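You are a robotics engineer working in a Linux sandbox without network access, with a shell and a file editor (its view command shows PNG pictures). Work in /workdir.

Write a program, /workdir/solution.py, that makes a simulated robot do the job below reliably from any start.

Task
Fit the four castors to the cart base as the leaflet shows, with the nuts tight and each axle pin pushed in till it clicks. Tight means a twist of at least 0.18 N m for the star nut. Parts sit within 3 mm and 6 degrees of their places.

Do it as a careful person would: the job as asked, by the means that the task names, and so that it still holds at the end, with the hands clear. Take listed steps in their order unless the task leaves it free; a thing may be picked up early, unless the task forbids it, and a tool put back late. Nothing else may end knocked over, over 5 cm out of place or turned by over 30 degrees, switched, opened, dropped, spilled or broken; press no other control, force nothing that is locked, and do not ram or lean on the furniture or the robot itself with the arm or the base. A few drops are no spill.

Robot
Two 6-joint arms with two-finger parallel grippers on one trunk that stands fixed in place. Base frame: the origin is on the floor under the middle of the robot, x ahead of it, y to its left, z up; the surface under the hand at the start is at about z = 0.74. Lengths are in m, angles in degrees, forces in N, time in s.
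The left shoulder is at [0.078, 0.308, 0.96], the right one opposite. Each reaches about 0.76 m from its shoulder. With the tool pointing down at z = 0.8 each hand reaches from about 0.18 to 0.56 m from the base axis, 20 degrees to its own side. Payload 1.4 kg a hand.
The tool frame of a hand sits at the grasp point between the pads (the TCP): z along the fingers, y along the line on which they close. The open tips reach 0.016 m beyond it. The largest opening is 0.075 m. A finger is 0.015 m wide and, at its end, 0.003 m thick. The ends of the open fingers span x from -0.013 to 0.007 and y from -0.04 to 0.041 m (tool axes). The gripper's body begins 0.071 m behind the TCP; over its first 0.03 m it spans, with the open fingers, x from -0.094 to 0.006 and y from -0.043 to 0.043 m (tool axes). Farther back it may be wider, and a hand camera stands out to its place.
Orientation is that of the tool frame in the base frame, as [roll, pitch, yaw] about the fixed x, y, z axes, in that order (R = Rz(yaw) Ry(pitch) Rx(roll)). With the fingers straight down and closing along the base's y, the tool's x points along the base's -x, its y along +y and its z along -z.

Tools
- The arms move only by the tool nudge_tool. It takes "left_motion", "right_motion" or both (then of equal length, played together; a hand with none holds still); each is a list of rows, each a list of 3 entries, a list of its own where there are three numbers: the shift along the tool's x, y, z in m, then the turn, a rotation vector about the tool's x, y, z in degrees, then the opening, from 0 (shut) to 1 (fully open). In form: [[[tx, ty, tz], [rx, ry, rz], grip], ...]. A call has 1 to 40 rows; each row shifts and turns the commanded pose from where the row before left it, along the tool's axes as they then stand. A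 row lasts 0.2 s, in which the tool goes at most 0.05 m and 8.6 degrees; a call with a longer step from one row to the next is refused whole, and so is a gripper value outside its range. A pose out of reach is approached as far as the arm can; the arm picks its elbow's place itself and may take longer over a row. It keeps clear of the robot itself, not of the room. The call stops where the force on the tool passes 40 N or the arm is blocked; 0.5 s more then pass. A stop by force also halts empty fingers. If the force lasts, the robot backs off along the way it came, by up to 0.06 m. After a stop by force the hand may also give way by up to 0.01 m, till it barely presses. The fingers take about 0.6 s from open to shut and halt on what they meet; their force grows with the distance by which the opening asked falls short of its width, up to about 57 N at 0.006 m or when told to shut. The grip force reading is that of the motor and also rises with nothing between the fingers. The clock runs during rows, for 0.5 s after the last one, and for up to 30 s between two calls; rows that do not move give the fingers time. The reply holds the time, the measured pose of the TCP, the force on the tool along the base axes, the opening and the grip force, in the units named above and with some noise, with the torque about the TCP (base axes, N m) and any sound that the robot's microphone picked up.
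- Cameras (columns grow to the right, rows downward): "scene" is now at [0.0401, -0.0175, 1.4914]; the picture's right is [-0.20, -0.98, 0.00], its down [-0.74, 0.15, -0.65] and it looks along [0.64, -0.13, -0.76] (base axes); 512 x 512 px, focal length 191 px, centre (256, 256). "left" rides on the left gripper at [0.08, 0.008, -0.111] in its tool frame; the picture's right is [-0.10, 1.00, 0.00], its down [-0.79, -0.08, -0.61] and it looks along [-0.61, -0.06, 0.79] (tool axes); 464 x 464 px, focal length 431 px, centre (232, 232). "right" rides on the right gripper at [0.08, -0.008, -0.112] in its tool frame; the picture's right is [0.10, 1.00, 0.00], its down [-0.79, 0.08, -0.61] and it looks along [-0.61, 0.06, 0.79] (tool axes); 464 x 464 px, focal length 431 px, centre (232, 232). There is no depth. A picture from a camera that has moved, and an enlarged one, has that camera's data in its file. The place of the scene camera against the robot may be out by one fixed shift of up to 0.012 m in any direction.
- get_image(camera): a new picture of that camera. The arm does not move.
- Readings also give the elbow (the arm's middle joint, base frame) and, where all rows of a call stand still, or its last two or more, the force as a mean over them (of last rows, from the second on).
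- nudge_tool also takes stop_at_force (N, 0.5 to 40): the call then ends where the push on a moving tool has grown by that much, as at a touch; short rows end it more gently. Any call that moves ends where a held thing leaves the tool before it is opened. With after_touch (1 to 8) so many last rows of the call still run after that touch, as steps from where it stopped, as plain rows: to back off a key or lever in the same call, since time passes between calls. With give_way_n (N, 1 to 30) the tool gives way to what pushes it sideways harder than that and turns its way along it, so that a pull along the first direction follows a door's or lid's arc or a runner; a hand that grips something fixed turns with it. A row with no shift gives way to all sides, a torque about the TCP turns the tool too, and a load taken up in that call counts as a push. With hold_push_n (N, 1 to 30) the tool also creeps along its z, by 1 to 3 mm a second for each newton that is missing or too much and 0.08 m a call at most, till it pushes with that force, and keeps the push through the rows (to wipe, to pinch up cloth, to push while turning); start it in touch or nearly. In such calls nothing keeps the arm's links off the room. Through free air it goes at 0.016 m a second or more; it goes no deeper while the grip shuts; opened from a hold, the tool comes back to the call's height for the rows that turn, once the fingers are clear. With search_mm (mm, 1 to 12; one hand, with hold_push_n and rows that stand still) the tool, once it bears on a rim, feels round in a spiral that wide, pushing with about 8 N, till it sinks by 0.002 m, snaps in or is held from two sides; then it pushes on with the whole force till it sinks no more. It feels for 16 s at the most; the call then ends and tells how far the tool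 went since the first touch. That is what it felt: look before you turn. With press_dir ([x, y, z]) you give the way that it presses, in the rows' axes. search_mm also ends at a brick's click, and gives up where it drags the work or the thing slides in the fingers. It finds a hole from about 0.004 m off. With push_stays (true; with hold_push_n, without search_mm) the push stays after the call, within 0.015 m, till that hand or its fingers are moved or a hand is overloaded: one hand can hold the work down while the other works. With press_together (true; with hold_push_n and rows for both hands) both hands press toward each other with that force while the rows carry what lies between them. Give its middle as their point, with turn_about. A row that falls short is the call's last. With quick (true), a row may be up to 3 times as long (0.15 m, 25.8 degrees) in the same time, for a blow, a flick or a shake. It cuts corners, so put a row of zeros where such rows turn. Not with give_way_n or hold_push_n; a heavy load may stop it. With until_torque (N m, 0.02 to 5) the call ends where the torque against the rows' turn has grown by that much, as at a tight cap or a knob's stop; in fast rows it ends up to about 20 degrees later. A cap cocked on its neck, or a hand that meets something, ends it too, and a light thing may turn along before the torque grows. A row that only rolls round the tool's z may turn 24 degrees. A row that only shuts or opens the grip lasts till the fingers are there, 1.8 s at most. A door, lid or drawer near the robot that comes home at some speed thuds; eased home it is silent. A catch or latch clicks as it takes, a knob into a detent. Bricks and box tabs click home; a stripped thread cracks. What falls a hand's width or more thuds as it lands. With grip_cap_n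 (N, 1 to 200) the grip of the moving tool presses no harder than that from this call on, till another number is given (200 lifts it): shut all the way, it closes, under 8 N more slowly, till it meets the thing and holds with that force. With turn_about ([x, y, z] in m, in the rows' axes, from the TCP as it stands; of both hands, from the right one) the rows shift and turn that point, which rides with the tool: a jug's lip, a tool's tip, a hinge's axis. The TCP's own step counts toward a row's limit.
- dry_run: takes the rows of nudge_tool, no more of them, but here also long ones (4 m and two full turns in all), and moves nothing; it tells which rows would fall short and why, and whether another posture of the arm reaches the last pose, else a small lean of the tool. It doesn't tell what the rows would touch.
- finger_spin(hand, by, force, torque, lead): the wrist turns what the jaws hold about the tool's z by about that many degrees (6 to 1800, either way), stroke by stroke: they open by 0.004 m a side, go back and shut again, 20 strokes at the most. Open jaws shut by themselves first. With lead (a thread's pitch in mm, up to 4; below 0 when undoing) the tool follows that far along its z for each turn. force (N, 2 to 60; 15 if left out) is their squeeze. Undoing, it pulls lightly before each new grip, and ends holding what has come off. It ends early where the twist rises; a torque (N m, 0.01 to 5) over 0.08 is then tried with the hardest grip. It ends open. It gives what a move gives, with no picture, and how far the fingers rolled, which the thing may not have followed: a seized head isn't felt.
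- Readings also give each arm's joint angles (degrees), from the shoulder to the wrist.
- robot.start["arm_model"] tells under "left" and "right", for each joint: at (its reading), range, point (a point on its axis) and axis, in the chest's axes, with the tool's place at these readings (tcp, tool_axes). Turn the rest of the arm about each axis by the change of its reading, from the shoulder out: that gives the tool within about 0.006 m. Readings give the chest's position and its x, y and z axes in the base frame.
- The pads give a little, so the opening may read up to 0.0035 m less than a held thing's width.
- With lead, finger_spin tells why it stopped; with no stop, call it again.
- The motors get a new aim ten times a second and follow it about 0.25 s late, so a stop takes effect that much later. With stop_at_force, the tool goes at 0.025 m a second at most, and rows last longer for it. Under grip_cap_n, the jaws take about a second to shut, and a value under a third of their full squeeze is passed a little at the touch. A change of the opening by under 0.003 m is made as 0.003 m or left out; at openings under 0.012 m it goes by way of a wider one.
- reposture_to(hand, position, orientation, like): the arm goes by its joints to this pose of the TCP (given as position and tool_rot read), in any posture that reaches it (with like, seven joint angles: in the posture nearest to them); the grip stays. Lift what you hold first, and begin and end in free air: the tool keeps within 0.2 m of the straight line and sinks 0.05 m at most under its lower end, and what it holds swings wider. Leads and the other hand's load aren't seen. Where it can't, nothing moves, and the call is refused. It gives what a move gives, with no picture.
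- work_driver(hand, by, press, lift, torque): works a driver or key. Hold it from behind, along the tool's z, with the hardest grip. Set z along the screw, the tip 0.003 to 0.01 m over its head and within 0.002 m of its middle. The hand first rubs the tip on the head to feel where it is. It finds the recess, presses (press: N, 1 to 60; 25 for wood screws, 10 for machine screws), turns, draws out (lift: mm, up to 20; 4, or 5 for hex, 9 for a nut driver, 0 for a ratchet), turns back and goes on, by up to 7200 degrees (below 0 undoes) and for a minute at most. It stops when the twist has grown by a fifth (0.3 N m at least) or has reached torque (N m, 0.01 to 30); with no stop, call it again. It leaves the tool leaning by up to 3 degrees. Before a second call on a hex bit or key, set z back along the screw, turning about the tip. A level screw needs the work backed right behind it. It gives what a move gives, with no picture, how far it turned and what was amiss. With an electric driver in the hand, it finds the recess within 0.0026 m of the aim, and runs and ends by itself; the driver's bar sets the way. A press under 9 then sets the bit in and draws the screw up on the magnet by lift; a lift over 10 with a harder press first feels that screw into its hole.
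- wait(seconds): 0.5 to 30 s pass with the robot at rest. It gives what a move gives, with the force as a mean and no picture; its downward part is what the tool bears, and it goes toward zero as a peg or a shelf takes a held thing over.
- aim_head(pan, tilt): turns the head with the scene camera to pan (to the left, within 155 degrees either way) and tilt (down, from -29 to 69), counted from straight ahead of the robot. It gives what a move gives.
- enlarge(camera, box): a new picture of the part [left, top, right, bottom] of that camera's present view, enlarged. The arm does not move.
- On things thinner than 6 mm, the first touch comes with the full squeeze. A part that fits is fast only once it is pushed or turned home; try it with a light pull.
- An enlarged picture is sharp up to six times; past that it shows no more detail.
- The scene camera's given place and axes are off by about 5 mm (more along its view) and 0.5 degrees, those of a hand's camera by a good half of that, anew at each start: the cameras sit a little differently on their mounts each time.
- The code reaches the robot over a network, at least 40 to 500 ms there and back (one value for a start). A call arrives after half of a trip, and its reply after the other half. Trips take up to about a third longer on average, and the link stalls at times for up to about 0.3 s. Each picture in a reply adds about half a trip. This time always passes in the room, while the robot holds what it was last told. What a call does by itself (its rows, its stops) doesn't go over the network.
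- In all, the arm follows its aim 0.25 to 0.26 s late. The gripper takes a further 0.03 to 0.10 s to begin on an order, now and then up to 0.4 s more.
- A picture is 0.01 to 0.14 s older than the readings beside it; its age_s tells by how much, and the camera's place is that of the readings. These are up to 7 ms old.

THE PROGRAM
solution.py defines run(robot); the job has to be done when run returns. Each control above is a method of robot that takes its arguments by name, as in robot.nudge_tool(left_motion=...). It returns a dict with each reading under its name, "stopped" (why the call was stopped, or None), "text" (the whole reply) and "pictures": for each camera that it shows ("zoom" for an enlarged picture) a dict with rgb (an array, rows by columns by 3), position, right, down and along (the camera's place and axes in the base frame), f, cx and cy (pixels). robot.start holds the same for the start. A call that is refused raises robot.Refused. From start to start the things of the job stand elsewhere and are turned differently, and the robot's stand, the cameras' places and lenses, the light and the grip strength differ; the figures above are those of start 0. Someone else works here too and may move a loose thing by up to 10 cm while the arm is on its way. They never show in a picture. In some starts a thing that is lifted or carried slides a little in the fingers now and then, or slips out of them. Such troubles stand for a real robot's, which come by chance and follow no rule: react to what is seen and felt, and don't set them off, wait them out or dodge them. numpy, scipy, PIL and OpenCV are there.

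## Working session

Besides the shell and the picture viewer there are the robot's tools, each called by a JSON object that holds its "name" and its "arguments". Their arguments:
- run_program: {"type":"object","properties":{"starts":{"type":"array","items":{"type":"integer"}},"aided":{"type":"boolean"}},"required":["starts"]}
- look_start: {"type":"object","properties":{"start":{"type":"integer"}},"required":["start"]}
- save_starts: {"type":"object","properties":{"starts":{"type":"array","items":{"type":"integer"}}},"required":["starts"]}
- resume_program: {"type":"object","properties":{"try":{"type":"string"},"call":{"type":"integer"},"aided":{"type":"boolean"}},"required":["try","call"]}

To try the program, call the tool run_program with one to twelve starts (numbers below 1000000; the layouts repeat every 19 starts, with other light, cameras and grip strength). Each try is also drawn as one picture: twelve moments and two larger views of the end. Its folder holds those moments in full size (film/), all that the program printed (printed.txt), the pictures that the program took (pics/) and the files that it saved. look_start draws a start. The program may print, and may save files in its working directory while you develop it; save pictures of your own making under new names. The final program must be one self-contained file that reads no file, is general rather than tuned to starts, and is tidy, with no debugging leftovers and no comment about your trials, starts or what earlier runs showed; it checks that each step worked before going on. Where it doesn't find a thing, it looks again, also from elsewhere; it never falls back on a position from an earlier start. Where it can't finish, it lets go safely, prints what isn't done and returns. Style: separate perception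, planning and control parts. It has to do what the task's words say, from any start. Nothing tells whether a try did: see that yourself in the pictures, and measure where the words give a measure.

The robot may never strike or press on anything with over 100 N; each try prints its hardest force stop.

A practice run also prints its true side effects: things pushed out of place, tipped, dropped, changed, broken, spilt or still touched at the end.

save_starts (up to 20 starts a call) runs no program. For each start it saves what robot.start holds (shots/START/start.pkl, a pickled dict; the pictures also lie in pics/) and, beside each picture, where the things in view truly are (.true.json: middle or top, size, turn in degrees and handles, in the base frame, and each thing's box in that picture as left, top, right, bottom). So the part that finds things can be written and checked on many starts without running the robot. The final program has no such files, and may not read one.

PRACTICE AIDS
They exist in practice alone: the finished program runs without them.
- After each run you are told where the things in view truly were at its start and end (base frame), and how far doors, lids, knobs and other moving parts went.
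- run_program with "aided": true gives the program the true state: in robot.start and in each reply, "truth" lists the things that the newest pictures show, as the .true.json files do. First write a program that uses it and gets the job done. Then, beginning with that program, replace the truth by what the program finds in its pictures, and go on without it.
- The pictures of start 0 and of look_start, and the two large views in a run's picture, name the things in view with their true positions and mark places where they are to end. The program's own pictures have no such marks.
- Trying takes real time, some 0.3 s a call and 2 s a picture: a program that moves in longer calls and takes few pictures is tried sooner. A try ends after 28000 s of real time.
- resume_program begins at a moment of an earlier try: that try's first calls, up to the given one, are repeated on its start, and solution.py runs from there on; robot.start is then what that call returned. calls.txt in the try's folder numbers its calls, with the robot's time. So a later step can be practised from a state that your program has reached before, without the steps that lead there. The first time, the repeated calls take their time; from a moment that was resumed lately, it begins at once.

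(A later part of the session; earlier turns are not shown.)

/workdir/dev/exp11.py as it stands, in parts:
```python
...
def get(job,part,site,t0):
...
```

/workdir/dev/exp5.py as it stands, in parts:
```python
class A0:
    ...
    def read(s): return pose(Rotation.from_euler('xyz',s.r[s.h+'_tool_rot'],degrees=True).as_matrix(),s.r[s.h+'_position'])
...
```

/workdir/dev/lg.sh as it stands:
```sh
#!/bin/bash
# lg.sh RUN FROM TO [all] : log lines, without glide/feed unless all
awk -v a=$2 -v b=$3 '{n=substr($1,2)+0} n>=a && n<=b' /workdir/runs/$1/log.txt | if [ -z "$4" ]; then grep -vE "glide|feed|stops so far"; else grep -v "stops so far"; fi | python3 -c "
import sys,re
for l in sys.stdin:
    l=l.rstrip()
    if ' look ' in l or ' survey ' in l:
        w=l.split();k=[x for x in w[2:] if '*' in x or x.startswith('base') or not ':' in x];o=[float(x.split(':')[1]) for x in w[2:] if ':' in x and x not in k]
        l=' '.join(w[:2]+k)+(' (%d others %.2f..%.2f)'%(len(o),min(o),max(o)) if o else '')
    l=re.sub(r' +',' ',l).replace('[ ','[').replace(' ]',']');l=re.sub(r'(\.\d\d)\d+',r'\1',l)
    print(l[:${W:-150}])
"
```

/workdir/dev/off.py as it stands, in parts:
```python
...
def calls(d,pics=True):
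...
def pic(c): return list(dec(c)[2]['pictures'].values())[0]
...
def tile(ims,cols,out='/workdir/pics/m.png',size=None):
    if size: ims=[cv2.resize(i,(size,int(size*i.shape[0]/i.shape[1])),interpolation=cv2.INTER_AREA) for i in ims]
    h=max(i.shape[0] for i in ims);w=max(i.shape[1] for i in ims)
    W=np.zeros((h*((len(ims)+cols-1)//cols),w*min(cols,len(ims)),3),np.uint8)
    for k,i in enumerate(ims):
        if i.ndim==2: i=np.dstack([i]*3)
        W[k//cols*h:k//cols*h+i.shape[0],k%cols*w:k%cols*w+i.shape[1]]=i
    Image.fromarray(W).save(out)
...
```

```bash
cd /workdir && cat src/p5_plan.py
```

```text
# ---------------------------------------------------------------- planning: room for the hand

def hand_points():
    """Points on the gripper in the tool's axes, and the side with which each moves as the fingers open."""
    points = []
    for z in (16, 14, 10, 6, 0, -7, -15, -24, -31, -38, -48, -71):
        front, back, inner, outer = (np.interp(-z, -FINGER[:, 0], column) for column in FINGER[:, 1:].T)
        for x in np.linspace(back, front, int((front - back) / (7 if z > -20 else 16)) + 2):
            points += [(x, side * y, z, side) for side in (1, -1) for y in (inner, outer)]
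    body = np.r_[block((-94, -44, 6), (-45, 0, 45), (-71, -101)), block((-80, -10), (-35, 35), (-135, -170)),
                 block((20, 35, 50, 65), (-8, 8), (-113,))]
    points = np.r_[points, np.c_[body, np.zeros(len(body))]]
    return points[:, :3] * MM, points[:, 3]


HAND_POINTS, HAND_SIDES = hand_points()
FINGERTIP = FINGER[0, [1, 3, 0]] * MM
CAMERA_POINTS = block((-12, 0, 12), (-12, 12), (-24, -12, 0)) * MM   # the housing, in the camera's axes


class Terrain:
    """The height of whatever stands on the table."""
    CELL, ORIGIN, SIZE = 1.5 * MM, np.array([.1, -.8]), (560, 1070)

    def __init__(self, world, without=()):
        board = world.board.T
        self.heights, self.grown = np.full(self.SIZE, board[2, 3] - BOARD_THICK, np.float32), {}
        x, y = (self.ORIGIN[k] + self.CELL * np.arange(self.SIZE[k]) - board[k, 3] for k in (0, 1))
        self.heights[np.ix_(x > LEAFLET_X, np.abs(y - world.leaflet) < LEAFLET_HALF)] += .3
        self.heights[:, np.abs(y) > WALL] += .3
        for thing in world.standing() + world.holders:
            for solid in thing.shape.solids if thing not in without else []:
                self.add(solid, thing.T)

    def cells(self, P):
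        return np.clip(np.rint((P[..., :2] - self.ORIGIN) / self.CELL).astype(int), 0, np.array(self.SIZE) - 1)

    def add(self, solid, T):
        cells = self.cells(apply(T, solid.corners))
        (i, j), (k, m) = cells.min(0), cells.max(0) + 1
        x, y = np.meshgrid(self.ORIGIN[0] + self.CELL * np.arange(i, k), self.ORIGIN[1] + self.CELL * np.arange(j, m), indexing="ij")
        top, bottom = np.full(x.shape, np.inf), np.full(x.shape, -np.inf)
        for a, b, c, d in solid.planes @ inv(T):
            z = -(a * x + b * y + d - .4 * self.CELL * np.hypot(a, b)) / (c if abs(c) > 1e-6 else 1e-6)
            top, bottom = (np.minimum(top, z), bottom) if c > -1e-6 else (top, np.maximum(bottom, z))
        patch = self.heights[i:k, j:m]
        patch[:] = np.where(top > bottom, np.maximum(patch, top), patch)

    def headroom(self, poses, points, margin):
        """For each pose, the least height of the points over anything within the margin beside them."""
        reach = int(round(margin / self.CELL))
        if reach not in self.grown:
            self.grown[reach] = cv2.dilate(self.heights, cv2.getStructuringElement(cv2.MORPH_ELLIPSE, (2 * reach + 1,) * 2))
        P = apply(poses, points)
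        cells = self.cells(P)
        return (P[..., 2] - self.grown[reach][cells[..., 0], cells[..., 1]]).min(-1)


# ---------------------------------------------------------------- planning: grips

UP = np.array([0, 0, 1.])


class Grip:
    """A way to hold a part: the tool's pose in the part's axes, with the width held and a cost."""

    def __init__(self, centre, across, reach, tilt, width, cost=0., leans=(), spare=16):
        y, centre = np.array(across, float), np.array(centre) * MM
        R = np.c_[np.cross(UP, y), y, -UP]
        outline = np.r_[FINGER[5::-1, [1, 0]], FINGER[:6, [2, 0]]] * MM
        side, depth = (outline @ turn("y", -tilt * DEG)[::2, ::2].T).T
        tip, level = depth.argmax(), depth.max() - reach * MM
        middle = (np.interp(level, depth[:tip + 1], side[:tip + 1]) + np.interp(-level, -depth[tip:], side[tip:])) / 2
        self.T = pose(R @ turn("y", -tilt * DEG), centre - R @ (middle, 0, level))
        self.width, self.cost, self.tilt, self.key = width * MM, cost, tilt, (width, tilt // 12)
        self.opening, self.gaps = min(width + spare, 74) * MM, (width + np.array([-4.5, 2 if width > 20 else .5])) * MM
        self.leant = [(np.eye(4), 0.)] + [(shift(*centre) @ pose(exp_rot(R[:, 0] * lean * side * DEG)) @ shift(*-centre), .5 + lean / 8)
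                                          for lean in leans for side in (1, -1)]

    def holds(self, gap):
        return self.gaps[0] < gap < self.gaps[1]

    def closed(self, gap):
        """This grip once the fingers have halted at the gap."""
        grip = copy(self)
        grip.gaps = max(gap - 4.5 * MM, gap / 2), np.inf
        return grip

    def as_held(self, part):
        """This grip as it has turned out, with the part where it is seen in the fingers."""
        grip = copy(self)
        grip.T, grip.cost = inv(part.local), 0.
        return grip


GRIPS = dict(
    pad=[Grip((x, 0, 5), (0, 1, 0), 3.5, tilt, 50, abs(tilt - 10) / 30 + abs(x) / 60)
         for x in (0, -20, 20) for tilt in (-10, 0, 10, 20, 30, 40)],
    fork=[Grip((x, 0, 16), (0, -1, 0), 7, tilt, 28.2, abs(tilt) / 30, (8, 14, 20) if tilt <= 0 else (), 19)
          for x, tilt in ((9.5, -20), (9, -10), (6.5, 0), (4, 10))]
    + [Grip((25, -1.6, 35), (0, side, 0), 8, tilt, 31.4, 1.5 + abs(tilt - 15) / 30, (8, 14, 20))
       for side in (1, -1) for tilt in (0, 15, 30)],
    nut=[Grip((0, 0, 11), (0, 1, 0), 6.5, tilt, 26.5, abs(tilt) / 25, (8, 15)) for tilt in (-30, -15, 0, 15, 25, 35, 42, 50)],
    wheel=[Grip((0, 0, 0), (1, 0, 0), 9, tilt, 53.8, abs(tilt - 15) / 30) for tilt in (-45, -15, 0, 15, 25, 35, 45)],
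    pin=[Grip((-7.3, 0, 0), (0, side, 0), 3.7, tilt, 14, abs(tilt - 10) / 30)
         for side in (1, -1) for tilt in (-40, -15, 0, 10, 20, 30, 40, 50)])
PINCHES = dict(   # where a part can be pinched however it lies: place, axis, width and the opening to come with
    pad=[((0, 0, 4), 1, 50, 70), ((0, 0, 4), 2, 8, 36)],
    fork=[((25, -1.6, 35), 1, 31.4, 54), ((-30, 0, 2), 1, 36, 54), ((-30, 0, 2), 2, 3.8, 30)],
    nut=[((0, 0, 11), 1, 26.5, 42), ((0, 0, 8), 2, 16, 42)],
    wheel=[((0, 0, 0), 0, 53.8, 74), ((0, 0, 0), 1, 20, 60)],
    pin=[((-7, 0, 0), 1, 14, 32)])
PIN_PROUD, NUT_PROUD = 10 * MM, 6.4 * MM   # pins and nuts are let go this far from home, then squeezed in or run down
GATES = dict(   # how far from where it is let go a part first meets what it goes onto
    pad=STUD_TOP * MM - BASE_TOP, fork=(STUD_TOP - PAD_THICK) * MM - BASE_TOP, wheel=36 * MM,
    nut=(STUD_TOP - PAD_THICK - PLATE_THICK) * MM - BASE_TOP - NUT_PROUD, pin=PIN_SHAFT * MM - PIN_PROUD)
RUN_UP = 26 * MM                           # the joints' friction settles over this much of a straight approach
NUT_TURNS = [Grip((0, 0, 11), (0, 1, 0), 3.5, tilt, 26.5, abs(tilt - 15) / 15) for tilt in (0, 8, 15, 22, 30)]
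SQUEEZES = [Grip(AXLE + (0, (CHEEK + PIN_HEAD - CATCH) / 2, 0), (0, side, 0), 7, tilt, 58, abs(tilt - 10) / 30)
            for side in (1, -1) for tilt in (-15, 0, 10, 20, 30, 40)]
PEG_GRIPS = {(x, y): [Grip((x * PEG[0], y * PEG[1], PEG_TOP - 5), (y, 0, 0), 4.5, tilt, 5.8, abs(tilt - 20) / 30)
                      for tilt in (10, 20, 30)] for x in (1, -1) for y in (1, -1)}


ATTITUDES = hanging(0, np.arange(-42, 55, 6)[:, None] * DEG, np.arange(-45, 46, 15) * DEG).reshape(-1, 3, 3)
SETTLES = dict(pad=25, fork=45, nut=22, wheel=8, pin=25)   # let go within so many degrees of upright, a part ends upright


def tipped(kind, ups, rest=UPRIGHT):
    """By how many degrees a part is off one of its rests, given the way up in its own axes."""
    return np.arccos((ups @ (rest @ likenesses(kind, 72)[:, :3, :3])[:, 2].T).max(-1).clip(-1, 1)) / DEG


def settling(kind, ups):
    """The cost of letting a part go with these ways up: by how far it has to fall, and how it then lies."""
    rests = [R for R, _, _ in ALL_RESTS[kind] if kind != "wheel" or R[2, 1] in (0, 1)]
    return np.min([3 * (tipped(kind, ups, R) / (25 if k else SETTLES[kind])) ** 2 + tipped(kind, R[2]) / 9 + 3 * (k > 0)
                   for k, R in enumerate(rests)], 0)


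def way_out(T):
    """The direction nearest to straight up in which open fingers leave what lies between them."""
    up = UP - T[..., 2, 1, None] * T[..., :3, 1]
    return up / np.linalg.norm(up, axis=-1, keepdims=True)


def backed(T, distance, direction=None):
    return pose(T[..., :3, :3], T[..., :3, 3] + distance * (way_out(T) if direction is None else np.asarray(direction)))


def way_in(site):
    """The direction from which a part comes to its site."""
    return -site.T[:3, 0] if site.kind == "pin" else UP


def release_pose(site):
    return backed(site.T, dict(pin=PIN_PROUD, nut=NUT_PROUD).get(site.kind, 0), way_in(site))


# ---------------------------------------------------------------- planning: which hand takes a part where

class Pick:
    """How a part is taken up: the hand, the grip, and the tool's pose in the part's axes before and after it closes."""

    def __init__(self, hand, grip, before, after):
        self.hand, self.grip, self.before, self.after = hand, grip, before, after


class Drop:
    """Where a held part goes next, with the tool's pose in its axes there; final if that is its site."""

    def __init__(self, goal, tool, final=False):
        self.goal, self.tool, self.final = goal, tool, final

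    def tool_pose(self, part, place):
        """The tool's pose at which the held part is at a place, as near to the planned pose as may be."""
        return nearest_like(part.kind, place, place @ self.tool @ part.local) @ inv(part.local)


class Planner:
    CARRY = 6.   # the cost of one more carry

    def __init__(self, world):
        self.world, self.failures = world, Counter()

    def cloud(self, hand, gap):
        """Points on a hand and its camera, in the tool's axes."""
        return np.r_[HAND_POINTS + np.outer(HAND_SIDES, (0, gap / 2, 0)), apply(self.world.cameras[hand].local, CAMERA_POINTS)]

    def strain(self, hand, poses, rise=.03):
        """How awkward tool poses are for an arm, there and a little higher; infinite if out of reach."""
        tool = self.world.tools[hand]
        wrist = apply(poses, -tool.chain.TCP - (0, 0, tool.chain.WRIST))[..., 1] - self.world.board.T[1, 3]
        total = np.where(np.abs(wrist) < WALL - .04, 0, np.inf)
        for height, share in ((0, 1.), (rise, .5)):
            q = tool.chain.inverse(backed(poses, height, UP)) - tool.offset
            slack = tool.chain.slack(q) / DEG
            total = total + np.where(slack > 3 * share, share * (np.maximum(14 - slack, 0) / 8) ** 2, np.inf)
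        return total + (np.maximum(50 * DEG - q[..., 2], 0) / (30 * DEG)) ** 2 + (q[..., 4] / (45 * DEG)) ** 2

    def rate(self, hand, poses, gap, terrain):
        """The cost of having the tool at each of the poses, with the fingers open by the gap."""
        cost = np.full(poses.shape[:-2], np.inf)
        steep = (poses[..., 2, 2] < -.45) & (np.abs(poses[..., 2, 1]) < .8)
        cost[steep] = self.strain(hand, poses[steep]) + 2 * poses[steep][:, 2, 1] ** 2
        cloud = self.cloud(hand, gap)
        for margin, penalty in ((1.5 * MM, np.inf), (4.5 * MM, 1.5), (9 * MM, .5)):
            left = np.isfinite(cost)
            cost[left] += np.where(terrain.headroom(poses[left], cloud, margin) > .7 * MM, 0, penalty)
        return cost

    def options(self, kind, grips, hands, places, terrain, extra=lambda *_: 0):
        """For each hand, grip and pose of the part: the least cost, and the tool's pose in the part's axes."""
        likes = likenesses(kind, 72 if len(places) == 1 else 24)
        costs = np.zeros((len(hands), len(grips), len(places)))
        tools = np.zeros(costs.shape + (4, 4))
        for (h, hand), (g, grip) in product(enumerate(hands), enumerate(grips)):
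            poses = np.array(places)[:, None] @ likes @ grip.T
            cost = self.rate(hand, poses, grip.opening, terrain) + extra(hand, grip, poses)
            costs[h, g], tools[h, g] = cost.min(1) + grip.cost / 2, likes[cost.argmin(1)] @ grip.T
        return costs, tools

    def arrivals(self, site, grips, hands, terrain):
        def extra(hand, grip, poses):
            if site.kind == "pin":
                return self.rate(hand, backed(poses, GATES["pin"] + RUN_UP, way_in(site)), grip.width, terrain) / 3
            return np.where(poses[..., 2, 2] < -.8, 0, self.CARRY)

        return self.options(site.kind, grips, hands, [release_pose(site)], terrain, extra)

    def free_places(self, part, axes, terrain):
        """Poses with the given axes in which a part can be put down, on the base or on the board."""
        world = self.world
        spots = [apply(world.base.T, (x, y, 0)) for x, y in ((0, 0), (-.04, 0), (.04, 0), (0, .05), (0, -.05), (0, .1), (0, -.1))]
        spots += world.grid((-.13, -.07, 0), (-.39, -.35, .26, .36))
        places = np.concatenate([world.lying(part.kind, axes, spot) for spot in spots])
        places = places[np.ptp(world.support(apply(places, part.shape.corners[::2])), axis=1) < MM]
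        return places[terrain.headroom(places, part.shape.rows[::3, :3], 12 * MM) > -1.5 * MM]

    def onward(self, stops, site, terrain):
        """The cost of getting a part from each of the stopovers to a site."""
        between = self.options(site.kind, GRIPS[site.kind], HANDS, stops, terrain)[0]
        end = self.arrivals(site, GRIPS[site.kind], HANDS, terrain)[0]
        to_go = np.full(len(stops), np.inf)
        for _ in range(3):
            rest = np.minimum(end, (between + to_go).min(2, keepdims=True))
            to_go = self.CARRY + (between + rest).min((0, 1))
        return to_go

    def carries(self, part, site, grips, hands, terrain, so_far=0., direct=True):
        """For each hand, grip and place to leave a part, its site first: the cost to the site, the tool's pose; and the places."""
        places = [release_pose(site)]
        costs, tools = self.arrivals(site, grips, hands, terrain)
        costs = costs + so_far + (0 if direct else np.inf)
        if costs.min() > self.CARRY:
            period = dict(nut=15, pad=180, wheel=180).get(part.kind, 360)
            stops = list(self.free_places(part, turn("z", np.arange(0, period, 15) * DEG), terrain))
            if stops:
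                here, there = self.options(part.kind, grips, hands, stops, terrain)
                costs = np.concatenate([costs, so_far + here + self.onward(stops, site, terrain)], 2)
                places, tools = places + stops, np.concatenate([tools, there], 2)
        return costs, tools, places

    def pick(self, part, site, without=()):
        """How to take up a part for the cheapest way to a site; None if there is none."""
        terrain, grips, likes = Terrain(self.world, [part, *without]), GRIPS[part.kind], likenesses(part.kind, 72)
        costs, picks = np.zeros((len(HANDS), len(grips), 1)), {}
        for (h, hand), (g, grip) in product(enumerate(HANDS), enumerate(grips)):
            tools = np.array([likes @ lean @ grip.T for lean, _ in grip.leant])
            cost = self.rate(hand, part.T @ tools, grip.opening, terrain) + [[extra] for _, extra in grip.leant]
            at = np.unravel_index(cost.argmin(), cost.shape)
            costs[h, g] = cost[at] + grip.cost / 2 + self.failures[part, grip.key]
            picks[h, g] = Pick(hand, grip, tools[at], likes[at[1]] @ grip.T)
        if costs.min() < 2 * self.CARRY:
            total = self.carries(part, site, grips, HANDS, terrain, costs)[0]
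            if np.isfinite(total.min()):
                h, g, n = np.unravel_index(total.argmin(), total.shape)
                DEBUG("pick", part.kind, part.middle, site.corner, "start %.1f total %.1f" % (costs[h, g, 0], total.min()), HANDS[h], "grip", g, grips[g].tilt, n)
                return picks[h, g]

    def grab(self, part, without=()):
        """How to take up a part anyhow, so that it can be laid down better; None if it is out of reach."""
        terrain, best = Terrain(self.world, without), (np.inf, None)
        spins, tilts = pose(turn("z", np.arange(72) * 5 * DEG)), [*range(-30, 45, 8), 45, 48, 51, 54]
        awkward = 4 * (ATTITUDES[:, 2, 2] + 1) + 4 * ATTITUDES[:, 2, 1] ** 2
        for (centre, axis, width, opening), tilt, reach, short in product(PINCHES[part.kind], tilts, (3, 6.5), (0, 4)):
            grip = Grip((-short, 0, 0), (0, 1, 0), reach, tilt, width, 0, (7, 14), opening - width)
            about, axes = shift(*apply(part.T, np.array(centre) * MM)), (part.T @ likenesses(part.kind, 72))[:, :3, axis]
            poses = np.array([about @ spins @ lean @ grip.T for lean, _ in grip.leant])
            along = poses[..., :3, 1] @ axes.T
            askew = np.arccos(np.abs(along).max(-1).clip(max=1)) / DEG
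            square = askew < 32
            ups = np.einsum("nij,kj->nki", (inv(part.T) @ poses[square])[:, :3, :3], ATTITUDES[:, 2])
            outlook = (settling(part.kind, ups) + awkward).min(1)
            for hand in HANDS:
                cost = np.full(askew.shape, np.inf)
                cost[square] = self.rate(hand, poses[square], grip.opening, terrain) + outlook
                cost += (askew / 12) ** 2 + abs(tilt - 10) / 15 + short / 4 + (6.5 - reach) / 3 + self.failures[part, grip.key]
                at = np.unravel_index(cost.argmin(), cost.shape)
                if cost[at] < best[0]:
                    k = np.abs(along[at]).argmax()
                    squared = about @ pose(exp_rot(np.cross(axes[k] * np.sign(along[at][k]), poses[at][:3, 1]))) @ inv(about) @ part.T
                    grip.gaps = np.array([.6 * width, opening - 6]) * MM
                    best = cost[at], Pick(hand, grip, inv(part.T) @ poses[at], inv(squared) @ poses[at]), askew[at], at[0], reach, short
        DEBUG("grab", part.kind, part.middle, "%.1f" % best[0], best[1] and (best[1].hand, best[1].grip.tilt, best[1].grip.width), np.array(best[2:]))
        return best[1]

    def drop(self, part, site, hand, grip, direct):
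        """The next place of a held part on its cheapest way to a site; None if there is none."""
        costs, tools, places = self.carries(part, site, [grip.as_held(part)], [hand], Terrain(self.world), direct=direct)
        n = costs.argmin()
        DEBUG("drop", part.kind, "%.1f" % costs.min(), n, places[n][:2, 3])
        return Drop(places[n], tools[0, 0, n], n == 0) if np.isfinite(costs.min()) else None

    def unload(self, part, hand, grip):
        """A free place for a held part, in a pose in which it stays put and is as near upright as may be."""
        terrain, best = Terrain(self.world), (np.inf, None)
        attitudes, lifts = ATTITUDES @ part.local[:3, :3], np.array([0, 6, 15])[:, None] * MM
        for least, axes in sorted(zip(settling(part.kind, attitudes[:, 2]), attitudes), key=lambda a: a[0]):
            if least < best[0]:
                places = backed(self.free_places(part, turn("z", np.arange(0, 360, 30) * DEG) @ axes, terrain), lifts[..., None], UP)
                cost = least + self.rate(hand, places @ inv(part.local), grip.opening, terrain) + lifts / MM
                if cost.size and cost.min() < best[0]:
                    best = cost.min(), places[np.unravel_index(cost.argmin(), cost.shape)]
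        if best[1] is None:
            raise Trouble("there is no place to put the %s down" % part.kind)
        DEBUG("unload %.1f" % best[0], best[1][:3, 3], tipped(part.kind, best[1][2, :3]), (best[1] @ inv(part.local))[2, :3])
        return Drop(best[1], inv(part.local))

    def blocker(self, part):
        """How to take up a loose neighbour without which a part could be taken: the neighbour and the pick, or None."""
        loose = [p for p in self.world.loose() if p is not part and np.linalg.norm(p.middle - part.middle) < .22]
        loose.sort(key=lambda p: np.linalg.norm(p.middle - part.middle))
        for group in [g for count in (1, 2) for g in combinations(loose[:4], count)] + [loose]:
            if self.grab(part, group) or self.stretch(part, group):
                return next(((p, pick) for p in sorted(group, key=lambda p: p.middle[0]) for pick in [self.grab(p)] if pick), None)

    def arc(self, site):
        """The hand and grip that turn a nut best, and the nut's first and last heading in a clockwise stroke."""
        terrain, best = Terrain(self.world, [site.part]), (np.inf,)
        angles = -np.arange(72) * 10 * DEG
        for hand, grip in product(HANDS, NUT_TURNS):
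            poses = site.T @ pose(turn("z", angles)) @ grip.T
            cost = np.maximum(*(self.rate(hand, backed(poses, up, UP), grip.opening, terrain) for up in (-2 * MM, NUT_PROUD)))
            for first, steps in product(range(36), range(4, 19)):
                run = cost[first:first + steps + 3]
                total = 54 / steps + run.mean() + run.max() / 2 + grip.cost
                best = (total, hand, grip, angles[first], angles[first + steps]) if total < best[0] else best
        if not np.isfinite(best[0]):
            raise Trouble("no hand can turn the nut")
        DEBUG("arc %.1f" % best[0], best[1], best[2].tilt, np.array(best[3:]) / DEG)
        return best[1:]

    def choose(self, T, grips, hands=HANDS, without=()):
        """The best of the hands, and the best of the grips on a thing at T."""
        terrain, local = Terrain(self.world, without), np.array([grip.T for grip in grips])
        costs = np.array([self.rate(hand, T @ local, grips[0].opening, terrain) + [grip.cost for grip in grips] for hand in hands])
        if not np.isfinite(costs.min()):
            raise Trouble("no hand reaches there")
        h, g = np.unravel_index(costs.argmin(), costs.shape)
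        return hands[h], grips[g]

    def base_handles(self):
        """A grip for each hand on the near peg at its side of the base."""
        base = self.world.base
        places = {corner: apply(base.T, np.r_[PEG * corner, 0] * MM) for corner in PEG_GRIPS}
        return dict(self.choose(base.T, PEG_GRIPS[min(places, key=lambda c: places[c][0] - side * places[c][1])], [hand])
                    for hand, side in zip(HANDS, (1, -1)))

    def free_run(self, part, outward, terrain):
        """How far a part can slide against a direction."""
        free = terrain.headroom(backed(part.T, -np.arange(1, 16)[:, None] * .01, outward), part.shape.rows[::3, :3], 3 * MM) > -2 * MM
        return .01 * np.argmin(np.r_[free, False])

    def sweep(self, part):
        """How to rake a part nearer with the open fingertips: the hand, the gap, their pose behind it, and the way they go."""
        world, best, gap = self.world, (np.inf,), dict(pad=40, nut=12).get(part.kind, 20) * MM
        terrain, others = Terrain(world), Terrain(world, [part])
        middle = np.r_[part.middle[:2], max(world.support(part.middle), world.board.T[2, 3]) + 2 * MM]
        for hand, aside in product(HANDS, np.arange(-30, 31, 10) * DEG):
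            azimuth = heading(middle - world.tools[hand].chain.root) + aside
            outward, tilts, beyond = turn("z", azimuth)[:, 0], np.arange(10, 53, 3)[:, None] * DEG, np.arange(0, .08, .003)
            length, R = self.free_run(part, outward, others), hanging(azimuth, tilts)
            poses = pose(R, middle + beyond[:, None] * outward - R @ FINGERTIP)
            cost = self.rate(hand, poses, gap, terrain) + 3 * tilts + 20 * beyond + 2 * abs(aside) - 40 * min(length, .1)
            at = np.unravel_index(cost.argmin(), cost.shape)
            if length > .015 and cost[at] < best[0]:
                best = cost[at], hand, gap, poses[at], -outward * (length + .004)
        return best[1:]

    def stretch(self, part, without=()):
        """As sweep, for a part that is too far for that: the shut fingers are rolled on their side and laid on it."""
        world, best = self.world, (np.inf,)
        terrain, others = Terrain(world, without), Terrain(world, [part, *without])
        ridges = np.array([(6, side * np.interp(-z, -FINGER[:, 0], FINGER[:, 4]), z) for z in range(-24, 17, 2) for side in (1, -1)]) * MM
        asides, tilts, rolls, beyond = (grid.ravel() for grid in np.meshgrid(
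            np.arange(-24, 25, 6) * DEG, np.arange(52, 75, 2) * DEG, np.array([-90, -70, -50, 50, 70, 90]) * DEG, np.arange(0, .03, .002)))
        for hand in HANDS:
            tool, cloud = world.tools[hand], self.cloud(hand, 0)
            radial = heading(part.middle - tool.chain.root)
            outward, R = turn("z", radial)[:, 0], hanging(radial + asides, tilts) @ turn("z", rolls)
            poses = pose(R, part.middle + beyond[:, None] * outward - R @ FINGERTIP)
            poses = backed(poses, -terrain.headroom(poses, ridges, 0)[:, None] - 4 * MM, UP)
            slack = tool.chain.slack(tool.chain.inverse(backed(poses, .01, UP)) - tool.offset) / DEG
            clear = [others.headroom(backed(poses, -back, outward), cloud, 4 * MM) > MM for back in np.arange(0, .075, .01)]
            length = np.minimum(.01 * (np.cumprod(clear, 0).sum(0) - 1), self.free_run(part, outward, others))
            cost = 2 * tilts + 2 * np.abs(asides) + ((.024 - beyond) / .008) ** 2 + np.maximum(8 - slack, 0) / 4 - 60 * length
            at = np.where((slack > -4) & (length > .015), cost, np.inf).argmin()
            if slack[at] > -4 and length[at] > .015 and cost[at] < best[0]:
                best = cost[at], hand, 0., poses[at], -outward * length[at]
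                DEBUG("stretch %.1f" % cost[at], hand, np.array([asides[at], tilts[at], rolls[at]]) / DEG, beyond[at], length[at], slack[at])
        return best[1:]

    def vantage(self, point, part=None, nearest=.18):
        """A hand, and a pose for it from which its camera has a clear view of a point or of a part there.

        Each further look at the same place tends to be from elsewhere."""
        world, terrain, choices, distances = self.world, Terrain(self.world), [], np.arange(nearest, .39, .04)
        for hand, aside, tilt in product(HANDS, (0, -25, 25, -50, 50), (-30, -15, 0, 15, 28)):
            mount, key = world.cameras[hand].local, (*np.round(point[:2] / .08), hand, np.sign(aside), tilt)
            R = hanging(heading(point - world.tools[hand].chain.root) + aside * DEG, tilt * DEG)
            sight = R @ mount[:3, :3] @ (0, -.2, 1)
            poses = pose(R, point - np.outer(distances, sight) - R @ mount[:3, 3])
            cost = self.rate(hand, backed(poses, -.02, UP), .07, terrain) + 20 * distances + abs(aside) / 50 + abs(tilt) / 30
            choices.append((cost.min() + 5 * bool(world.held(hand)) + self.failures[key], key, hand, poses[cost.argmin()]))
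        choices = [c for c in sorted(choices, key=lambda c: c[0])[:10] if np.isfinite(c[0])]
        if not choices:
            raise Trouble("no hand can look there")
        _, key, hand, goal = min(choices, key=lambda c: c[0] - (8 * world.share_in_sight(*c[2:], part) if part else 0))
        self.failures[key] += 1
        return hand, goal

    def base_cost(self, T):
        """How hard the worst stud of a base at T is to reach with an upright tool, through a quarter turn."""
        studs = apply(T, block((STUD[0], -STUD[0]), (STUD[1], -STUD[1]), (STUD_TOP,)) * MM)
        poses = pose(hanging(np.arange(-180, 180, 15) * DEG)[None], studs[:, None])
        return np.min([np.sort(self.strain(hand, poses, .02), 1)[:, 2] for hand in HANDS], 0).clip(max=50).max()

    def base_goal(self):
        """A pose for the base from which the hands reach all four corners, with its near studs over the board."""
        world, base = self.world, self.world.base
        terrain = Terrain(world, [base] + [p for p in world.parts if p.parent is not world.board])
        now = inv(world.board.T) @ base.T
        rim, best = base.shape.rows[base.shape.rows[:, 2] < 2 * MM, :3], []
        for x in np.arange(STUD[0] * MM - BOARD_HALF[0] + .002, now[0, 3] + .02, .01):
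            for y in now[1, 3] + np.arange(-.06, .061, .01):
                T = nearest_like("base", world.board.T @ shift(x, y), base.T)
                if terrain.headroom(T, rim, 14 * MM) > -2 * MM:
                    best.append((self.base_cost(T) + 15 * abs(y - now[1, 3]) + 5 * abs(x - now[0, 3]), T))
        return min(best, key=lambda b: b[0])[1] if best else base.T

    def way(self, hand, goal, gap, clear=.035):
        """Tool poses from where a hand is to the goal, passing over everything with what it holds."""
        tool, held = self.world.tools[hand], self.world.held(hand)
        cloud = np.r_[self.cloud(hand, gap), apply(held.local, held.shape.rows[::2, :3])] if held else self.cloud(hand, gap)
        poses = tool.chain.between(tool.T, goal, np.linspace(0, 1, 41))
        needed = poses[:, 2, 3] + clear - np.maximum(Terrain(self.world).headroom(poses, cloud, .016), -.1)
        along = np.r_[0, np.cumsum(np.linalg.norm(np.diff(poses[:, :2, 3], axis=0), axis=1) + .002)]
        poses[:, 2, 3] = np.maximum(poses[:, 2, 3], (needed - .35 * np.abs(along - along[:, None])).max(1))
        return poses
```

```bash
cd /workdir && cat src/p6_arm.py; W=150 dev/lg.sh 026_start116 0 60 | head -120
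```

```text
# ---------------------------------------------------------------- control: one arm

def drive(motions, **options):
    """Plays the rows of one arm, or of both together; tells whether all of them ran."""
    robot, count = next((arm.robot, len(rows)) for arm, rows in motions.items())
    for first in range(0, count, 40):
        reply = robot.nudge_tool(**{arm.hand + "_motion": rows[first:first + 40] for arm, rows in motions.items()}, **options)
        stopped = reply["stopped"] or "now the measured" in reply["text"] or "out of reach" in reply["text"]
        for arm in motions:
            arm.note(reply)
            if stopped:
                arm.aim, arm.astray = arm.read, arm.astray or "until_torque" not in options
        HEARD(reply)
        if stopped:
            return False
    return True


class Arm:
    """Moves a tool to true poses, making up for the joints' offsets and friction."""
    FULL_GAP = .075
    STRIDE, TWIST = .035, 7.5 * DEG                    # the most that one row moves
    STIFFNESS = np.array([80, 80, 80, 14, 10, 10])     # of the joints, in N m a radian

    def __init__(self, robot, hand, tool):
        self.robot, self.hand, self.tool, self.chain = robot, hand, tool, tool.chain
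        self.note(robot.start)
        self.aim, self.opening = self.read, min(self.gap, self.FULL_GAP)
        self.grip, self.parked, self.astray = None, False, False

    def note(self, reply):
        self.read, self.gap = read_pose(reply, self.hand), reply[self.hand + "_finger_gap"]
        self.twist, self.text = reply[self.hand + "_wrist_torque"][2], reply["text"]
        self.tool.q, self.posture = self.chain.inverse(self.read), list(reply[self.hand + "_joint angles"])

    def resume(self):
        """After a stop it is not known what the joints are told; in free air, this tells them anew."""
        aim = self.chain.forward(self.joints(self.tool.T))
        angles = Rotation.from_matrix(aim[:3, :3]).as_euler("xyz", degrees=True)
        with suppress(self.robot.Refused):
            self.note(self.robot.reposture_to(hand=self.hand, position=aim[:3, 3].tolist(), orientation=angles.tolist(), like=self.posture))
            self.aim, self.astray = aim, False
            DEBUG("resumed", (self.chain.inverse(aim) - self.tool.q) / DEG)

    def joints(self, T):
        """The readings at which the tool is truly at T, or as near as the joints allow."""
        return np.clip(self.chain.inverse(T, 9 * DEG) - self.tool.offset, self.chain.LOW + DEG, self.chain.HIGH - DEG)

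    def rows(self, poses, openings=None):
        self.parked, rows = False, []
        for T, opening in zip(poses, [self.opening] * len(poses) if openings is None else openings):
            step = inv(self.aim) @ T
            rows.append([step[:3, 3].tolist(), (log_rot(step[:3, :3]) / DEG).tolist(), float(opening / self.FULL_GAP)])
            self.aim, self.opening = T, opening
        return rows

    def play(self, poses, openings=None, **options):
        """Commands a pose for each row; tells whether all rows ran."""
        return drive({self: self.rows(poses, openings)}, **options)

    def paced(self, start, joints, stride):
        """Evenly timed poses along a path of joint angles."""
        joints = np.r_[start[None], np.reshape(joints, (-1, 6))]
        poses = self.chain.forward(joints)
        steps = np.array([difference(a, b) for a, b in zip(poses[1:], poses)])
        time = np.r_[0, np.cumsum(np.maximum(np.linalg.norm(steps[:, :3], axis=1) / stride,
                                             np.linalg.norm(steps[:, 3:], axis=1) / self.TWIST) + 1e-9)]
        ticks = np.linspace(0, time[-1], int(time[-1]) + 2)[1:]
        return list(self.chain.forward(np.array([np.interp(ticks, time, column) for column in joints.T]).T))

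    def follow(self, *stretches, stride=STRIDE, **options):
        """Goes along each run of true poses in turn, pausing for a row between them."""
        rows, at = [], self.chain.inverse(self.aim)
        for poses in stretches:
            joints = self.joints(poses)
            rows += rows[-1:] + self.paced(at, joints, stride)
            at = joints[-1]
        return self.play(rows, **options)

    def slide(self, T, stride=STRIDE):
        """Goes straight to a pose near by."""
        return self.follow(line(self.tool.T, T), stride=stride)

    def set_gap(self, gap, rows=4):
        return self.play([self.aim] * rows, [min(gap, self.FULL_GAP)] * rows)

    def nudge(self, change):
        """Changes the commanded joint angles by a little."""
        aim = self.chain.inverse(self.aim)
        return self.play(self.paced(aim, aim + change, .008))

    def short_of(self, goal, direction):
        return (self.tool.T[:3, 3] - goal[:3, 3]) @ direction

    def home_in(self, goal):
        for _ in range(4):
            if np.linalg.norm(difference(self.tool.T, goal) / spread(2, 3)) > 1:
                self.nudge(.8 * (self.joints(goal) - self.tool.q))

    def swing(self, poses, pause=0, stride=STRIDE, **options):
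        """Goes along true poses, the first of which is where the tool is meant to be now, keeping the command's lead."""
        joints, aim = self.joints(poses), self.chain.inverse(self.aim)
        rows = self.paced(aim, joints[1:] + aim - joints[0], stride)
        return self.play(rows + rows[-1:] * pause, **options)

    def glide(self, goal, direction, start, end, step=4 * MM, lag=5 * MM):
        """Closes in on a goal along a line, from one distance to another, in short steps that each correct the last.

        Every joint keeps moving one way, so its friction stays the same. It ends early where the tool is
        held back by the lag. Gives the distance that is left."""
        distances = np.linspace(start, end, max(1, round(abs(start - end) / step)) + 1)
        wanted = self.joints(backed(goal, distances[:, None], direction))
        stuck, held_back = np.zeros(6), max(0, self.short_of(goal, direction) - start)
        for k in range(1, len(distances)):
            before = self.tool.q
            error, ahead = wanted[k - 1] - before, wanted[k] - wanted[k - 1]
            still = np.abs(ahead) < .08 * DEG
            ran = self.nudge(ahead + np.where(still, .7, max(.35, .8 / k)) * error + stuck * still * np.sign(error) * .08 * DEG)
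            error = wanted[k] - self.tool.q
            stuck = (np.abs(self.tool.q - before) < .07 * DEG) & (np.abs(error) > .08 * DEG)
            left = self.short_of(goal, direction)
            DEBUG("  glide %.1f left %.1f" % (distances[k] / MM, left / MM), difference(self.tool.T, backed(goal, left, direction)) / spread(1, 1))
            if not ran or left - distances[k] > lag + held_back:
                break
        return self.short_of(goal, direction)

    def feed(self, goal, direction, enough, feel, lag):
        """Feeds a held part on to a goal, with the command about the lag ahead of it at the most.

        Where the part is held back it is steered to each of the sideways offsets in turn. Ends with the push taken off."""
        across = np.linalg.svd(direction[None])[2][1:]
        asked, mark, aside, most = self.short_of(goal, direction), np.inf, np.zeros(2), lag + 8 * MM
        for _ in range(len(feel) + 40):
            left = self.short_of(goal, direction)
            if left < mark - 3 * MM:
                mark, offsets = left, iter(feel)
            step = np.clip(min(asked, left + 2 * MM) - (left - lag), 0, 3 * MM)
            if left < enough and (left - asked > 2.5 * MM or left < -2 * MM):
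                break
            held_back = step < MM
            aside, lag = (next(offsets, None), min(lag + .4 * MM, most)) if held_back else (.7 * aside, lag)
            if aside is None:
                break
            level = backed(shift(*aside @ across) @ goal, left, direction)
            here, ahead = self.joints(np.array([level, backed(level, -step, direction)]))
            asked = min(asked, left + 2 * MM) - step
            if not self.nudge((.9 if held_back else .4) * (here - self.tool.q) + ahead - here):
                return
            DEBUG("  feed %.1f left %.1f" % (asked / MM, self.short_of(goal, direction) / MM), aside / MM, difference(self.tool.T, backed(goal, self.short_of(goal, direction), direction)) / spread(1, 1))
        here, back = self.joints(np.array([self.tool.T, backed(self.tool.T, .8 * (self.short_of(goal, direction) - asked), direction)]))
        self.nudge(back - here)

    def push(self, goal, direction, enough, lag, step, sways=np.eye(4)[None]):
        """Pushes a held part straight on to a goal, with the command the lag ahead of it at the most.

        Where the part is held back, the command leads in each joint by as much as that joint gives, so that the
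        push stays straight. With each step the tool goes through the sways. Ends with the push taken off."""
        def level(ahead=0.):
            return backed(goal, self.short_of(goal, direction) - ahead, direction)

        left = asked = self.short_of(goal, direction)
        lead = self.chain.inverse(self.aim) - .7 * self.tool.q - .3 * self.joints(level())
        while left > enough and left - asked < lag - MM and asked > -lag:
            asked = max(min(asked, left) - step, left - lag)
            torques = direction @ self.chain.jacobian(self.tool.q)[:3]
            give = torques / self.STIFFNESS / (torques ** 2 / self.STIFFNESS).sum()
            straight = min(left - asked, 4 * MM)
            joints = lead + self.joints(sways @ level(straight)) - (left - asked - straight) * give
            if not self.play(self.paced(self.chain.inverse(self.aim), joints[0], .008) + list(self.chain.forward(joints[1:]))):
                break
            left = self.short_of(goal, direction)
            lead += .5 * (len(sways) > 1) * (self.joints(level()) - self.tool.q)
            DEBUG("  push %.1f left %.1f" % (asked / MM, left / MM), difference(self.tool.T, level()) / spread(1, 1))
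        else:
            self.nudge(lead + self.joints(level()) - self.chain.inverse(self.aim))
        return self.short_of(goal, direction)

    def seek(self, direction):
        """Has the robot feel for a hole with the tip of what is held, against the direction; tells whether it sank in."""
        if self.play([self.aim] * 5, hold_push_n=3, search_mm=4, press_dir=(-direction @ self.aim[:3, :3]).tolist()):
            self.play([backed(self.aim, creep, direction) for creep in (.015, .03)])
        self.aim, self.astray = self.read, True
        return "it sank" in self.text
[5] adopt board 1 0 [0.7 0.47]
[10] adopt base 1 0 [0.78 0.36 0.34 0.2]
[10] adopt pad 4 0 [0.84 0.83 0.75 0.73 0.65 0.33 0.31 0.29 0.27 0.26]
[10] adopt fork 4 0 [0.68 0.68 0.68 0.67 0.48 0.48 0.35 0.31 0.31 0.31]
[10] adopt wheel 4 0 [0.74 0.74 0.72 0.68 0.44 0.43 0.39 0.28 0.26 0.26]
[10] adopt pin 4 0 [0.77 0.77 0.77 0.76 0.71 0.66 0.41 0.39 0.38 0.36]
[10] adopt nut 4 0 [0.79 0.74 0.74 0.71 0.7 0.56 0.28 0.26 0.23 0.21]
[10] survey base:0.76 lost [] (21 others 0.66..0.85)
[12] look base*:0.48 (1 others 0.72..0.72)
[13] look base*:0.52 (1 others 0.70..0.70)
[13] ===== get nut [0.75 -0.26 0.75] False
[13] pick nut [0.75 -0.26 0.75] (-1, -1) start 7.9 total 14.9 right grip 7 50 0
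[15] HEARD stopped in row 23 (right hand): the arm was blocked; the commanded pose is now the measured one ['stopped in row 23 (right hand): the arm w
[15] TROUBLE the hand was stopped on its way [([0.43, -0.36, 0.75], 0), ([0.52, -0.40, 0.74], 0)]
[15] pick nut [0.75 -0.26 0.75] (-1, -1) start 7.9 total 14.9 right grip 7 50 0
[16] resumed [-0.01 -0.39 0.69 0.21 -0.13 -0.06]
[18] look nut*:0.57
[18] hover change [7.02 6.89 -0.08 -0.02 0.05 -0.]
[20] HEARD stopped in row 1 (right hand): the arm was blocked; the commanded pose is now the measured one ['stopped in row 1 (right hand): the arm was
[21] adopt nut 1 0 [0.34 0.57 0.18]
[21] look nut*:0.56
[21] TROUBLE things look different from near by [([0.43, -0.36, 0.75], 0), ([0.52, -0.40, 0.74], 0)]
[23] resumed [-0.06 0.61 -1.25 0.43 -0.04 -0.02]
[25] adopt nut 1 1 [0.46 0.47]
[25] look nut*:0.00 (3 others 0.07..0.38)
[25] TROUBLE the nut is no longer where it was [([0.43, -0.36, 0.75], 0), ([0.52, -0.40, 0.74], 0)]
[30] adopt nut 1 0 [0.78 0.48 0.36 0.23 0.22 0.14 -0.08]
[30] survey base:0.77 lost [] (21 others 0.56..0.85)
[32] adopt nut 1 0 [0.63 0.03]
[32] look nut*:0.64 (3 others 0.06..0.25)
[32] pick nut [0.73 -0.27 0.75] (-1, -1) start 1.3 total 8.3 right grip 7 50 0
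[35] look (1 others 0.58..0.58)
[35] hover change [0.63 1.86 0.01 0.01 0.02 -0.]
[40] look (2 others 0.20..0.21)
[44] gripped nut gap 0.0 short 2.0
[46] TROUBLE the fingers did not get hold of the nut [([0.43, -0.36, 0.75], 0), ([0.52, -0.40, 0.74], 0)]
[46] pick nut [0.73 -0.26 0.75] (-1, -1) start 2.3 total 9.3 right grip 7 50 0
[49] adopt nut 1 1 [0.18 0.42 0.19 0.05 0.1 0.06]
[49] look nut*:0.00 (2 others 0.20..0.73)
[49] TROUBLE the nut is no longer where it was [([0.43, -0.36, 0.75], 0), ([0.52, -0.40, 0.74], 0)]
[54] adopt nut 1 0 [0.78 0.38 0.25 0.23 0.23 0.16 -0.19]
[54] survey base:0.77 lost [] (21 others 0.56..0.85)
[56] look nut*:0.69 (3 others 0.45..0.71)
[56] grab nut [0.77 -0.24 0.75] inf None []
[56] stretch -0.4 right [0. 56. 90.] 0.02 0.04 7.79
[58] HEARD stopped in row 16 (right hand): the arm was blocked; the commanded pose is now the measured one ['stopped in row 16 (right hand): the arm w
[58] TROUBLE the hand was stopped on its way [([0.43, -0.36, 0.75], 0), ([0.52, -0.40, 0.74], 0)]
[58] grab nut [0.77 -0.24 0.75] inf None []
[58] stretch -0.4 right [0. 56. 90.] 0.02 0.04 7.79
[59] resumed [-0.02 0.16 -0.92 0.25 0.1 0.]
```

```bash
cd /workdir && cat dev/off.py | head -60; ls runs/026_start116 | head -20; cat runs/026_start116/calls.txt | sed -n 12,24p | cut -c1-260; grep -n "blocked" runs/0{21,23,24,26}_start*/log.txt | cut -c1-150 | awk -F: '{print $1}' | sort | uniq -c
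```

```text
"""offline helpers: import * after building the source parts"""
import sys,pickle,json,glob,time
from PIL import Image
import os
for f in sorted(glob.glob('/workdir/%s/p*.py'%os.environ.get('SRC','src'))): exec(compile(open(f).read(),f,'exec'))
np.set_printoptions(precision=2,suppress=True,linewidth=200)
def calls(d,pics=True):
    out=[]
    for name in sorted(glob.glob((d if d.startswith('/') else '/workdir/runs/'+d)+'/calls*.pkl')):
        f=open(name,'rb')
        while True:
            try: c=pickle.load(f)
            except Exception: break
            if pics: dec(c)
            out.append(c)
    return out
def dec(c):
    for v in (c[2].get('pictures') or {}).values():
        if isinstance(v['rgb'],bytes): v['rgb']=cv2.imdecode(np.frombuffer(v['rgb'],np.uint8),1)
    return c
def pic(c): return list(dec(c)[2]['pictures'].values())[0]
def readT(r,h): return pose(Rotation.from_euler('xyz',r[h+'_tool_rot'],degrees=True).as_matrix(),r[h+'_position'])
def tile(ims,cols,out='/workdir/pics/m.png',size=None):
    if size: ims=[cv2.resize(i,(size,int(size*i.shape[0]/i.shape[1])),interpolation=cv2.INTER_AREA) for i in ims]
    h=max(i.shape[0] for i in ims);w=max(i.shape[1] for i in ims)
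    W=np.zeros((h*((len(ims)+cols-1)//cols),w*min(cols,len(ims)),3),np.uint8)
    for k,i in enumerate(ims):
        if i.ndim==2: i=np.dstack([i]*3)
        W[k//cols*h:k//cols*h+i.shape[0],k%cols*w:k%cols*w+i.shape[1]]=i
    Image.fromarray(W).save(out)
def crop(im,box,sc,gain=1,grid=10):
    l,t,r,b=box
    im=cv2.resize(im[t:b,l:r],None,fx=sc,fy=sc,interpolation=cv2.INTER_CUBIC)
    im=np.clip(im*float(gain),0,255).astype(np.uint8)
    for x in range((l//grid+1)*grid,r,grid):
        cv2.line(im,(int((x-l)*sc),0),(int((x-l)*sc),6),(255,255,0),1)
        if x%(2*grid)==0: cv2.putText(im,str(x),(int((x-l)*sc)-10,18),0,.35,(255,255,0))
    for y in range((t//grid+1)*grid,b,grid):
        cv2.line(im,(0,int((y-t)*sc)),(6,int((y-t)*sc)),(255,255,0),1)
        if y%(2*grid)==0: cv2.putText(im,str(y),(8,int((y-t)*sc)+4),0,.35,(255,255,0))
    return im
def draw(view,found,sc=1,gain=1.):
    im=cv2.resize(np.clip(view.rgb*gain,0,255).astype(np.uint8),None,fx=sc,fy=sc,interpolation=cv2.INTER_CUBIC)
    for e in (found.values() if isinstance(found,dict) else found):
        for u,v,w in np.c_[e[:,3:5]*sc,e[:,8]]:
            if 0<=u<im.shape[1] and 0<=v<im.shape[0]: im[max(0,int(v)-1):int(v)+1,int(u)]=(255,0,255) if w==1 else (0,255,255)
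    return im
exec(open("/workdir/dev/dbg.py").read())
NAMES={'cart base':'base','bumper pad':'pad','castor fork':'fork','castor wheel':'wheel','axle pin':'pin','star nut':'nut'}
def versus(W,truth,kinds=None):
    out=[]
    for t in truth:
        k=NAMES.get(t['name'])
        c=[p for p in W.known() if p.kind==k]
        if not c or kinds and k not in kinds: continue
        p=min(c,key=lambda p:np.linalg.norm(p.middle-t['centre']));out.append((k,(p.middle-t['centre'])*1e3,np.arccos(np.clip(p.T[2,2],-1,1))/DEG,t['tilt']))
    return out
class Fake:
    def __init__(s,C): s.C=C;s.start=dec(C[0])[2];s.queue=[]
    def get_image(s,camera): return dec(s.queue.pop(0))[2]
calls.pkl
calls.txt
calls01.pkl
calls02.pkl
calls03.pkl
film
film.png
fits
log.txt
pics
printed.txt
solution.py
state_0013.pkl
state_0104.pkl
state_0120.pkl
state_0136.pkl
state_0184.pkl
state_0199.pkl
state_0224.pkl
12 39.3 s get_image
13 40.9 s get_image
14 46.2 s nudge_tool
15 52.1 s nudge_tool
16 53.4 s reposture_to
17 54.7 s nudge_tool
18 55.0 s get_image
19 57.2 s nudge_tool
20 58.6 s nudge_tool
21 58.9 s get_image
22 64.5 s nudge_tool
23 65.4 s reposture_to
24 67.6 s nudge_tool
      3 runs/024_start118/log.txt
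      5 runs/026_start116/log.txt
```

```bash
cd /workdir && cat > dev/t40.py <<'E'
exec(open('/workdir/dev/off.py').read())
C=calls('026_start116',False)
for n in (14,15,17,19,20,57,58,86,87,103,104):
    c=C[n];r=c[2]
    print(n,c[0],len(c[1].get('right_motion',[])),r['right_position'],r['right_tool_rot'],r['right_joint angles'],r['right_elbow'],r['right_ft_force'],r['stopped'])
print(C[15][2]['text'])
ims=[pic(C[n])['rgb'] for n in (18,21)]
tile(ims,2)
E
python3 dev/t40.py; grep -n blocked runs/024_start118/log.txt | cut -c1-200; ls runs/026_start116/film
```

```text
14 nudge_tool 0 [0.175, -0.381, 0.9405] [-179.8, 0.1, 145.1] [-34.9, -19.2, 0.0, 129.4, 69.6, 90.2, 0.0] [0.0049, -0.2619, 1.2091] [0.4, -0.1, 0.4] None
15 nudge_tool 23 [0.7442, -0.267, 0.817] [168.2, 48.7, 170.3] [1.5, 78.1, 0.0, 27.8, 24.5, 86.7, 7.4] [0.3381, -0.2931, 1.0152] [3.6, -0.7, 0.7] stopped in row 23 (right hand): the arm was blocked; the commanded pose is now the measured one
17 nudge_tool 3 [0.745, -0.2673, 0.8133] [168.0, 49.4, 170.1] [1.5, 77.1, 0.0, 30.9, 21.6, 86.7, 7.4] [0.337, -0.293, 1.0188] [-4.0, 0.0, -0.1] None
19 nudge_tool 4 [0.7466, -0.2536, 0.7595] [167.9, 47.8, 168.8] [2.9, 88.2, 0.0, 19.8, 23.1, 88.4, 9.4] [0.344, -0.2859, 0.9691] [1.6, 0.8, 0.4] None
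20 nudge_tool 1 [0.7599, -0.2521, 0.79] [166.4, 52.2, 167.4] [3.1, 84.6, 0.0, 23.1, 18.9, 88.9, 9.5] [0.3419, -0.2849, 0.985] [2.4, 0.8, -1.3] stopped in row 1 (right hand): the arm was blocked; the commanded pose is now the measured one
57 nudge_tool 2 [0.5807, -0.1787, 0.9363] [177.9, 25.6, 159.8] [14.5, 52.5, 0.0, 39.2, 65.7, 102.4, 31.7] [0.2822, -0.2421, 1.121] [2.1, 0.3, 0.6] None
58 nudge_tool 16 [0.7713, -0.2539, 0.8054] [126.7, 0.5, 93.9] [-0.6, 78.0, 0.0, 40.8, 8.0, 86.6, 86.9] [0.3381, -0.3031, 1.0152] [-4.0, 0.6, 0.1] stopped in row 16 (right hand): the arm was blocked; the commanded pose is now the measured one
86 nudge_tool 3 [0.7342, -0.2535, 0.8798] [121.4, -1.0, 99.9] [-2.4, 58.5, 0.0, 66.8, -3.4, 79.0, 84.3] [0.3051, -0.3099, 1.0979] [1.2, 0.1, -1.2] None
87 nudge_tool 17 [0.7254, -0.2494, 0.824] [-179.8, 48.0, -177.5] [4.7, 70.1, 0.0, 41.1, 20.9, 91.8, 1.5] [0.327, -0.2778, 1.0501] [-5.3, -0.5, 0.9] stopped in row 17 (right hand): the arm was blocked; the commanded pose is now the measured one
103 nudge_tool 4 [0.699, -0.248, 0.8849] [-178.9, 41.2, -176.3] [5.1, 69.6, 0.0, 24.5, 44.7, 92.1, 1.1] [0.3261, -0.2759, 1.0518] [2.5, 0.4, 0.0] None
104 nudge_tool 18 [0.4167, -0.0525, 0.8227] [-179.2, 8.8, -144.9] [35.0, 43.9, 0.0, 79.2, 48.1, 90.8, -0.1] [0.226, -0.1829, 1.1501] [-0.7, -1.5, -0.6] stopped in row 18 (right hand): the arm was blocked; the commanded pose is now the measured one
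time: 52.1
left_position: [0.1638, 0.3835, 0.9424]
left_tool_rot: [-178.0, -2.1, -140.2]
left_ft_force: [-0.1, -0.1, -0.6]
left_wrist_torque: [0.01, -0.03, 0.01]
left_finger_gap: 0.07
left_grip_force: 0.0
left_joint angles: [-40.9, -18.7, 0.0, 129.1, 71.7, 88.1, -1.0]
left_elbow: [0.011, 0.258, 1.21]
right_position: [0.7442, -0.267, 0.817]
right_tool_rot: [168.2, 48.7, 170.3]
right_ft_force: [3.6, -0.7, 0.7]
right_wrist_torque: [-0.03, 0.06, 0.0]
right_finger_gap: 0.043
right_grip_force: 0.0
right_joint angles: [1.5, 78.1, 0.0, 27.8, 24.5, 86.7, 7.4]
right_elbow: [0.3381, -0.2931, 1.0152]
right joints allow a turn about the tool's z of: [110.0, -120.0]
chest position: [0.0, -0.0001, 0.9601]
chest axes: [[1.0, 0.0, 0.0], [0.0, 1.0, 0.0], [0.0, 0.0, 1.0]]
head pan, tilt: [-0.1, 56.0]
stops so far: 1
stopped in row 23 (right hand): the arm was blocked; the commanded pose is now the measured one
678:[744] HEARD stopped in row 2 (right hand): the arm was blocked (hand on something outside); the commanded pose is now the measured one ['right hand out of reach, approached as far as the arm can: 
679:[745] HEARD stopped in row 2 (right hand): the arm was blocked; the commanded pose is now the measured one ['stopped in row 2 (right hand): the arm was blocked; the commanded pose is now the measu
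684:[749] HEARD stopped in row 10 (right hand): the arm was blocked; the commanded pose is now the measured one ['stopped in row 10 (right hand): the arm was blocked; the commanded pose is now the mea
00_0s.png
01_57s.png
02_109s.png
03_167s.png
04_242s.png
05_349s.png
06_442s.png
07_619s.png
08_855s.png
09_1056s.png
10_1239s.png
11_1420s.png
```

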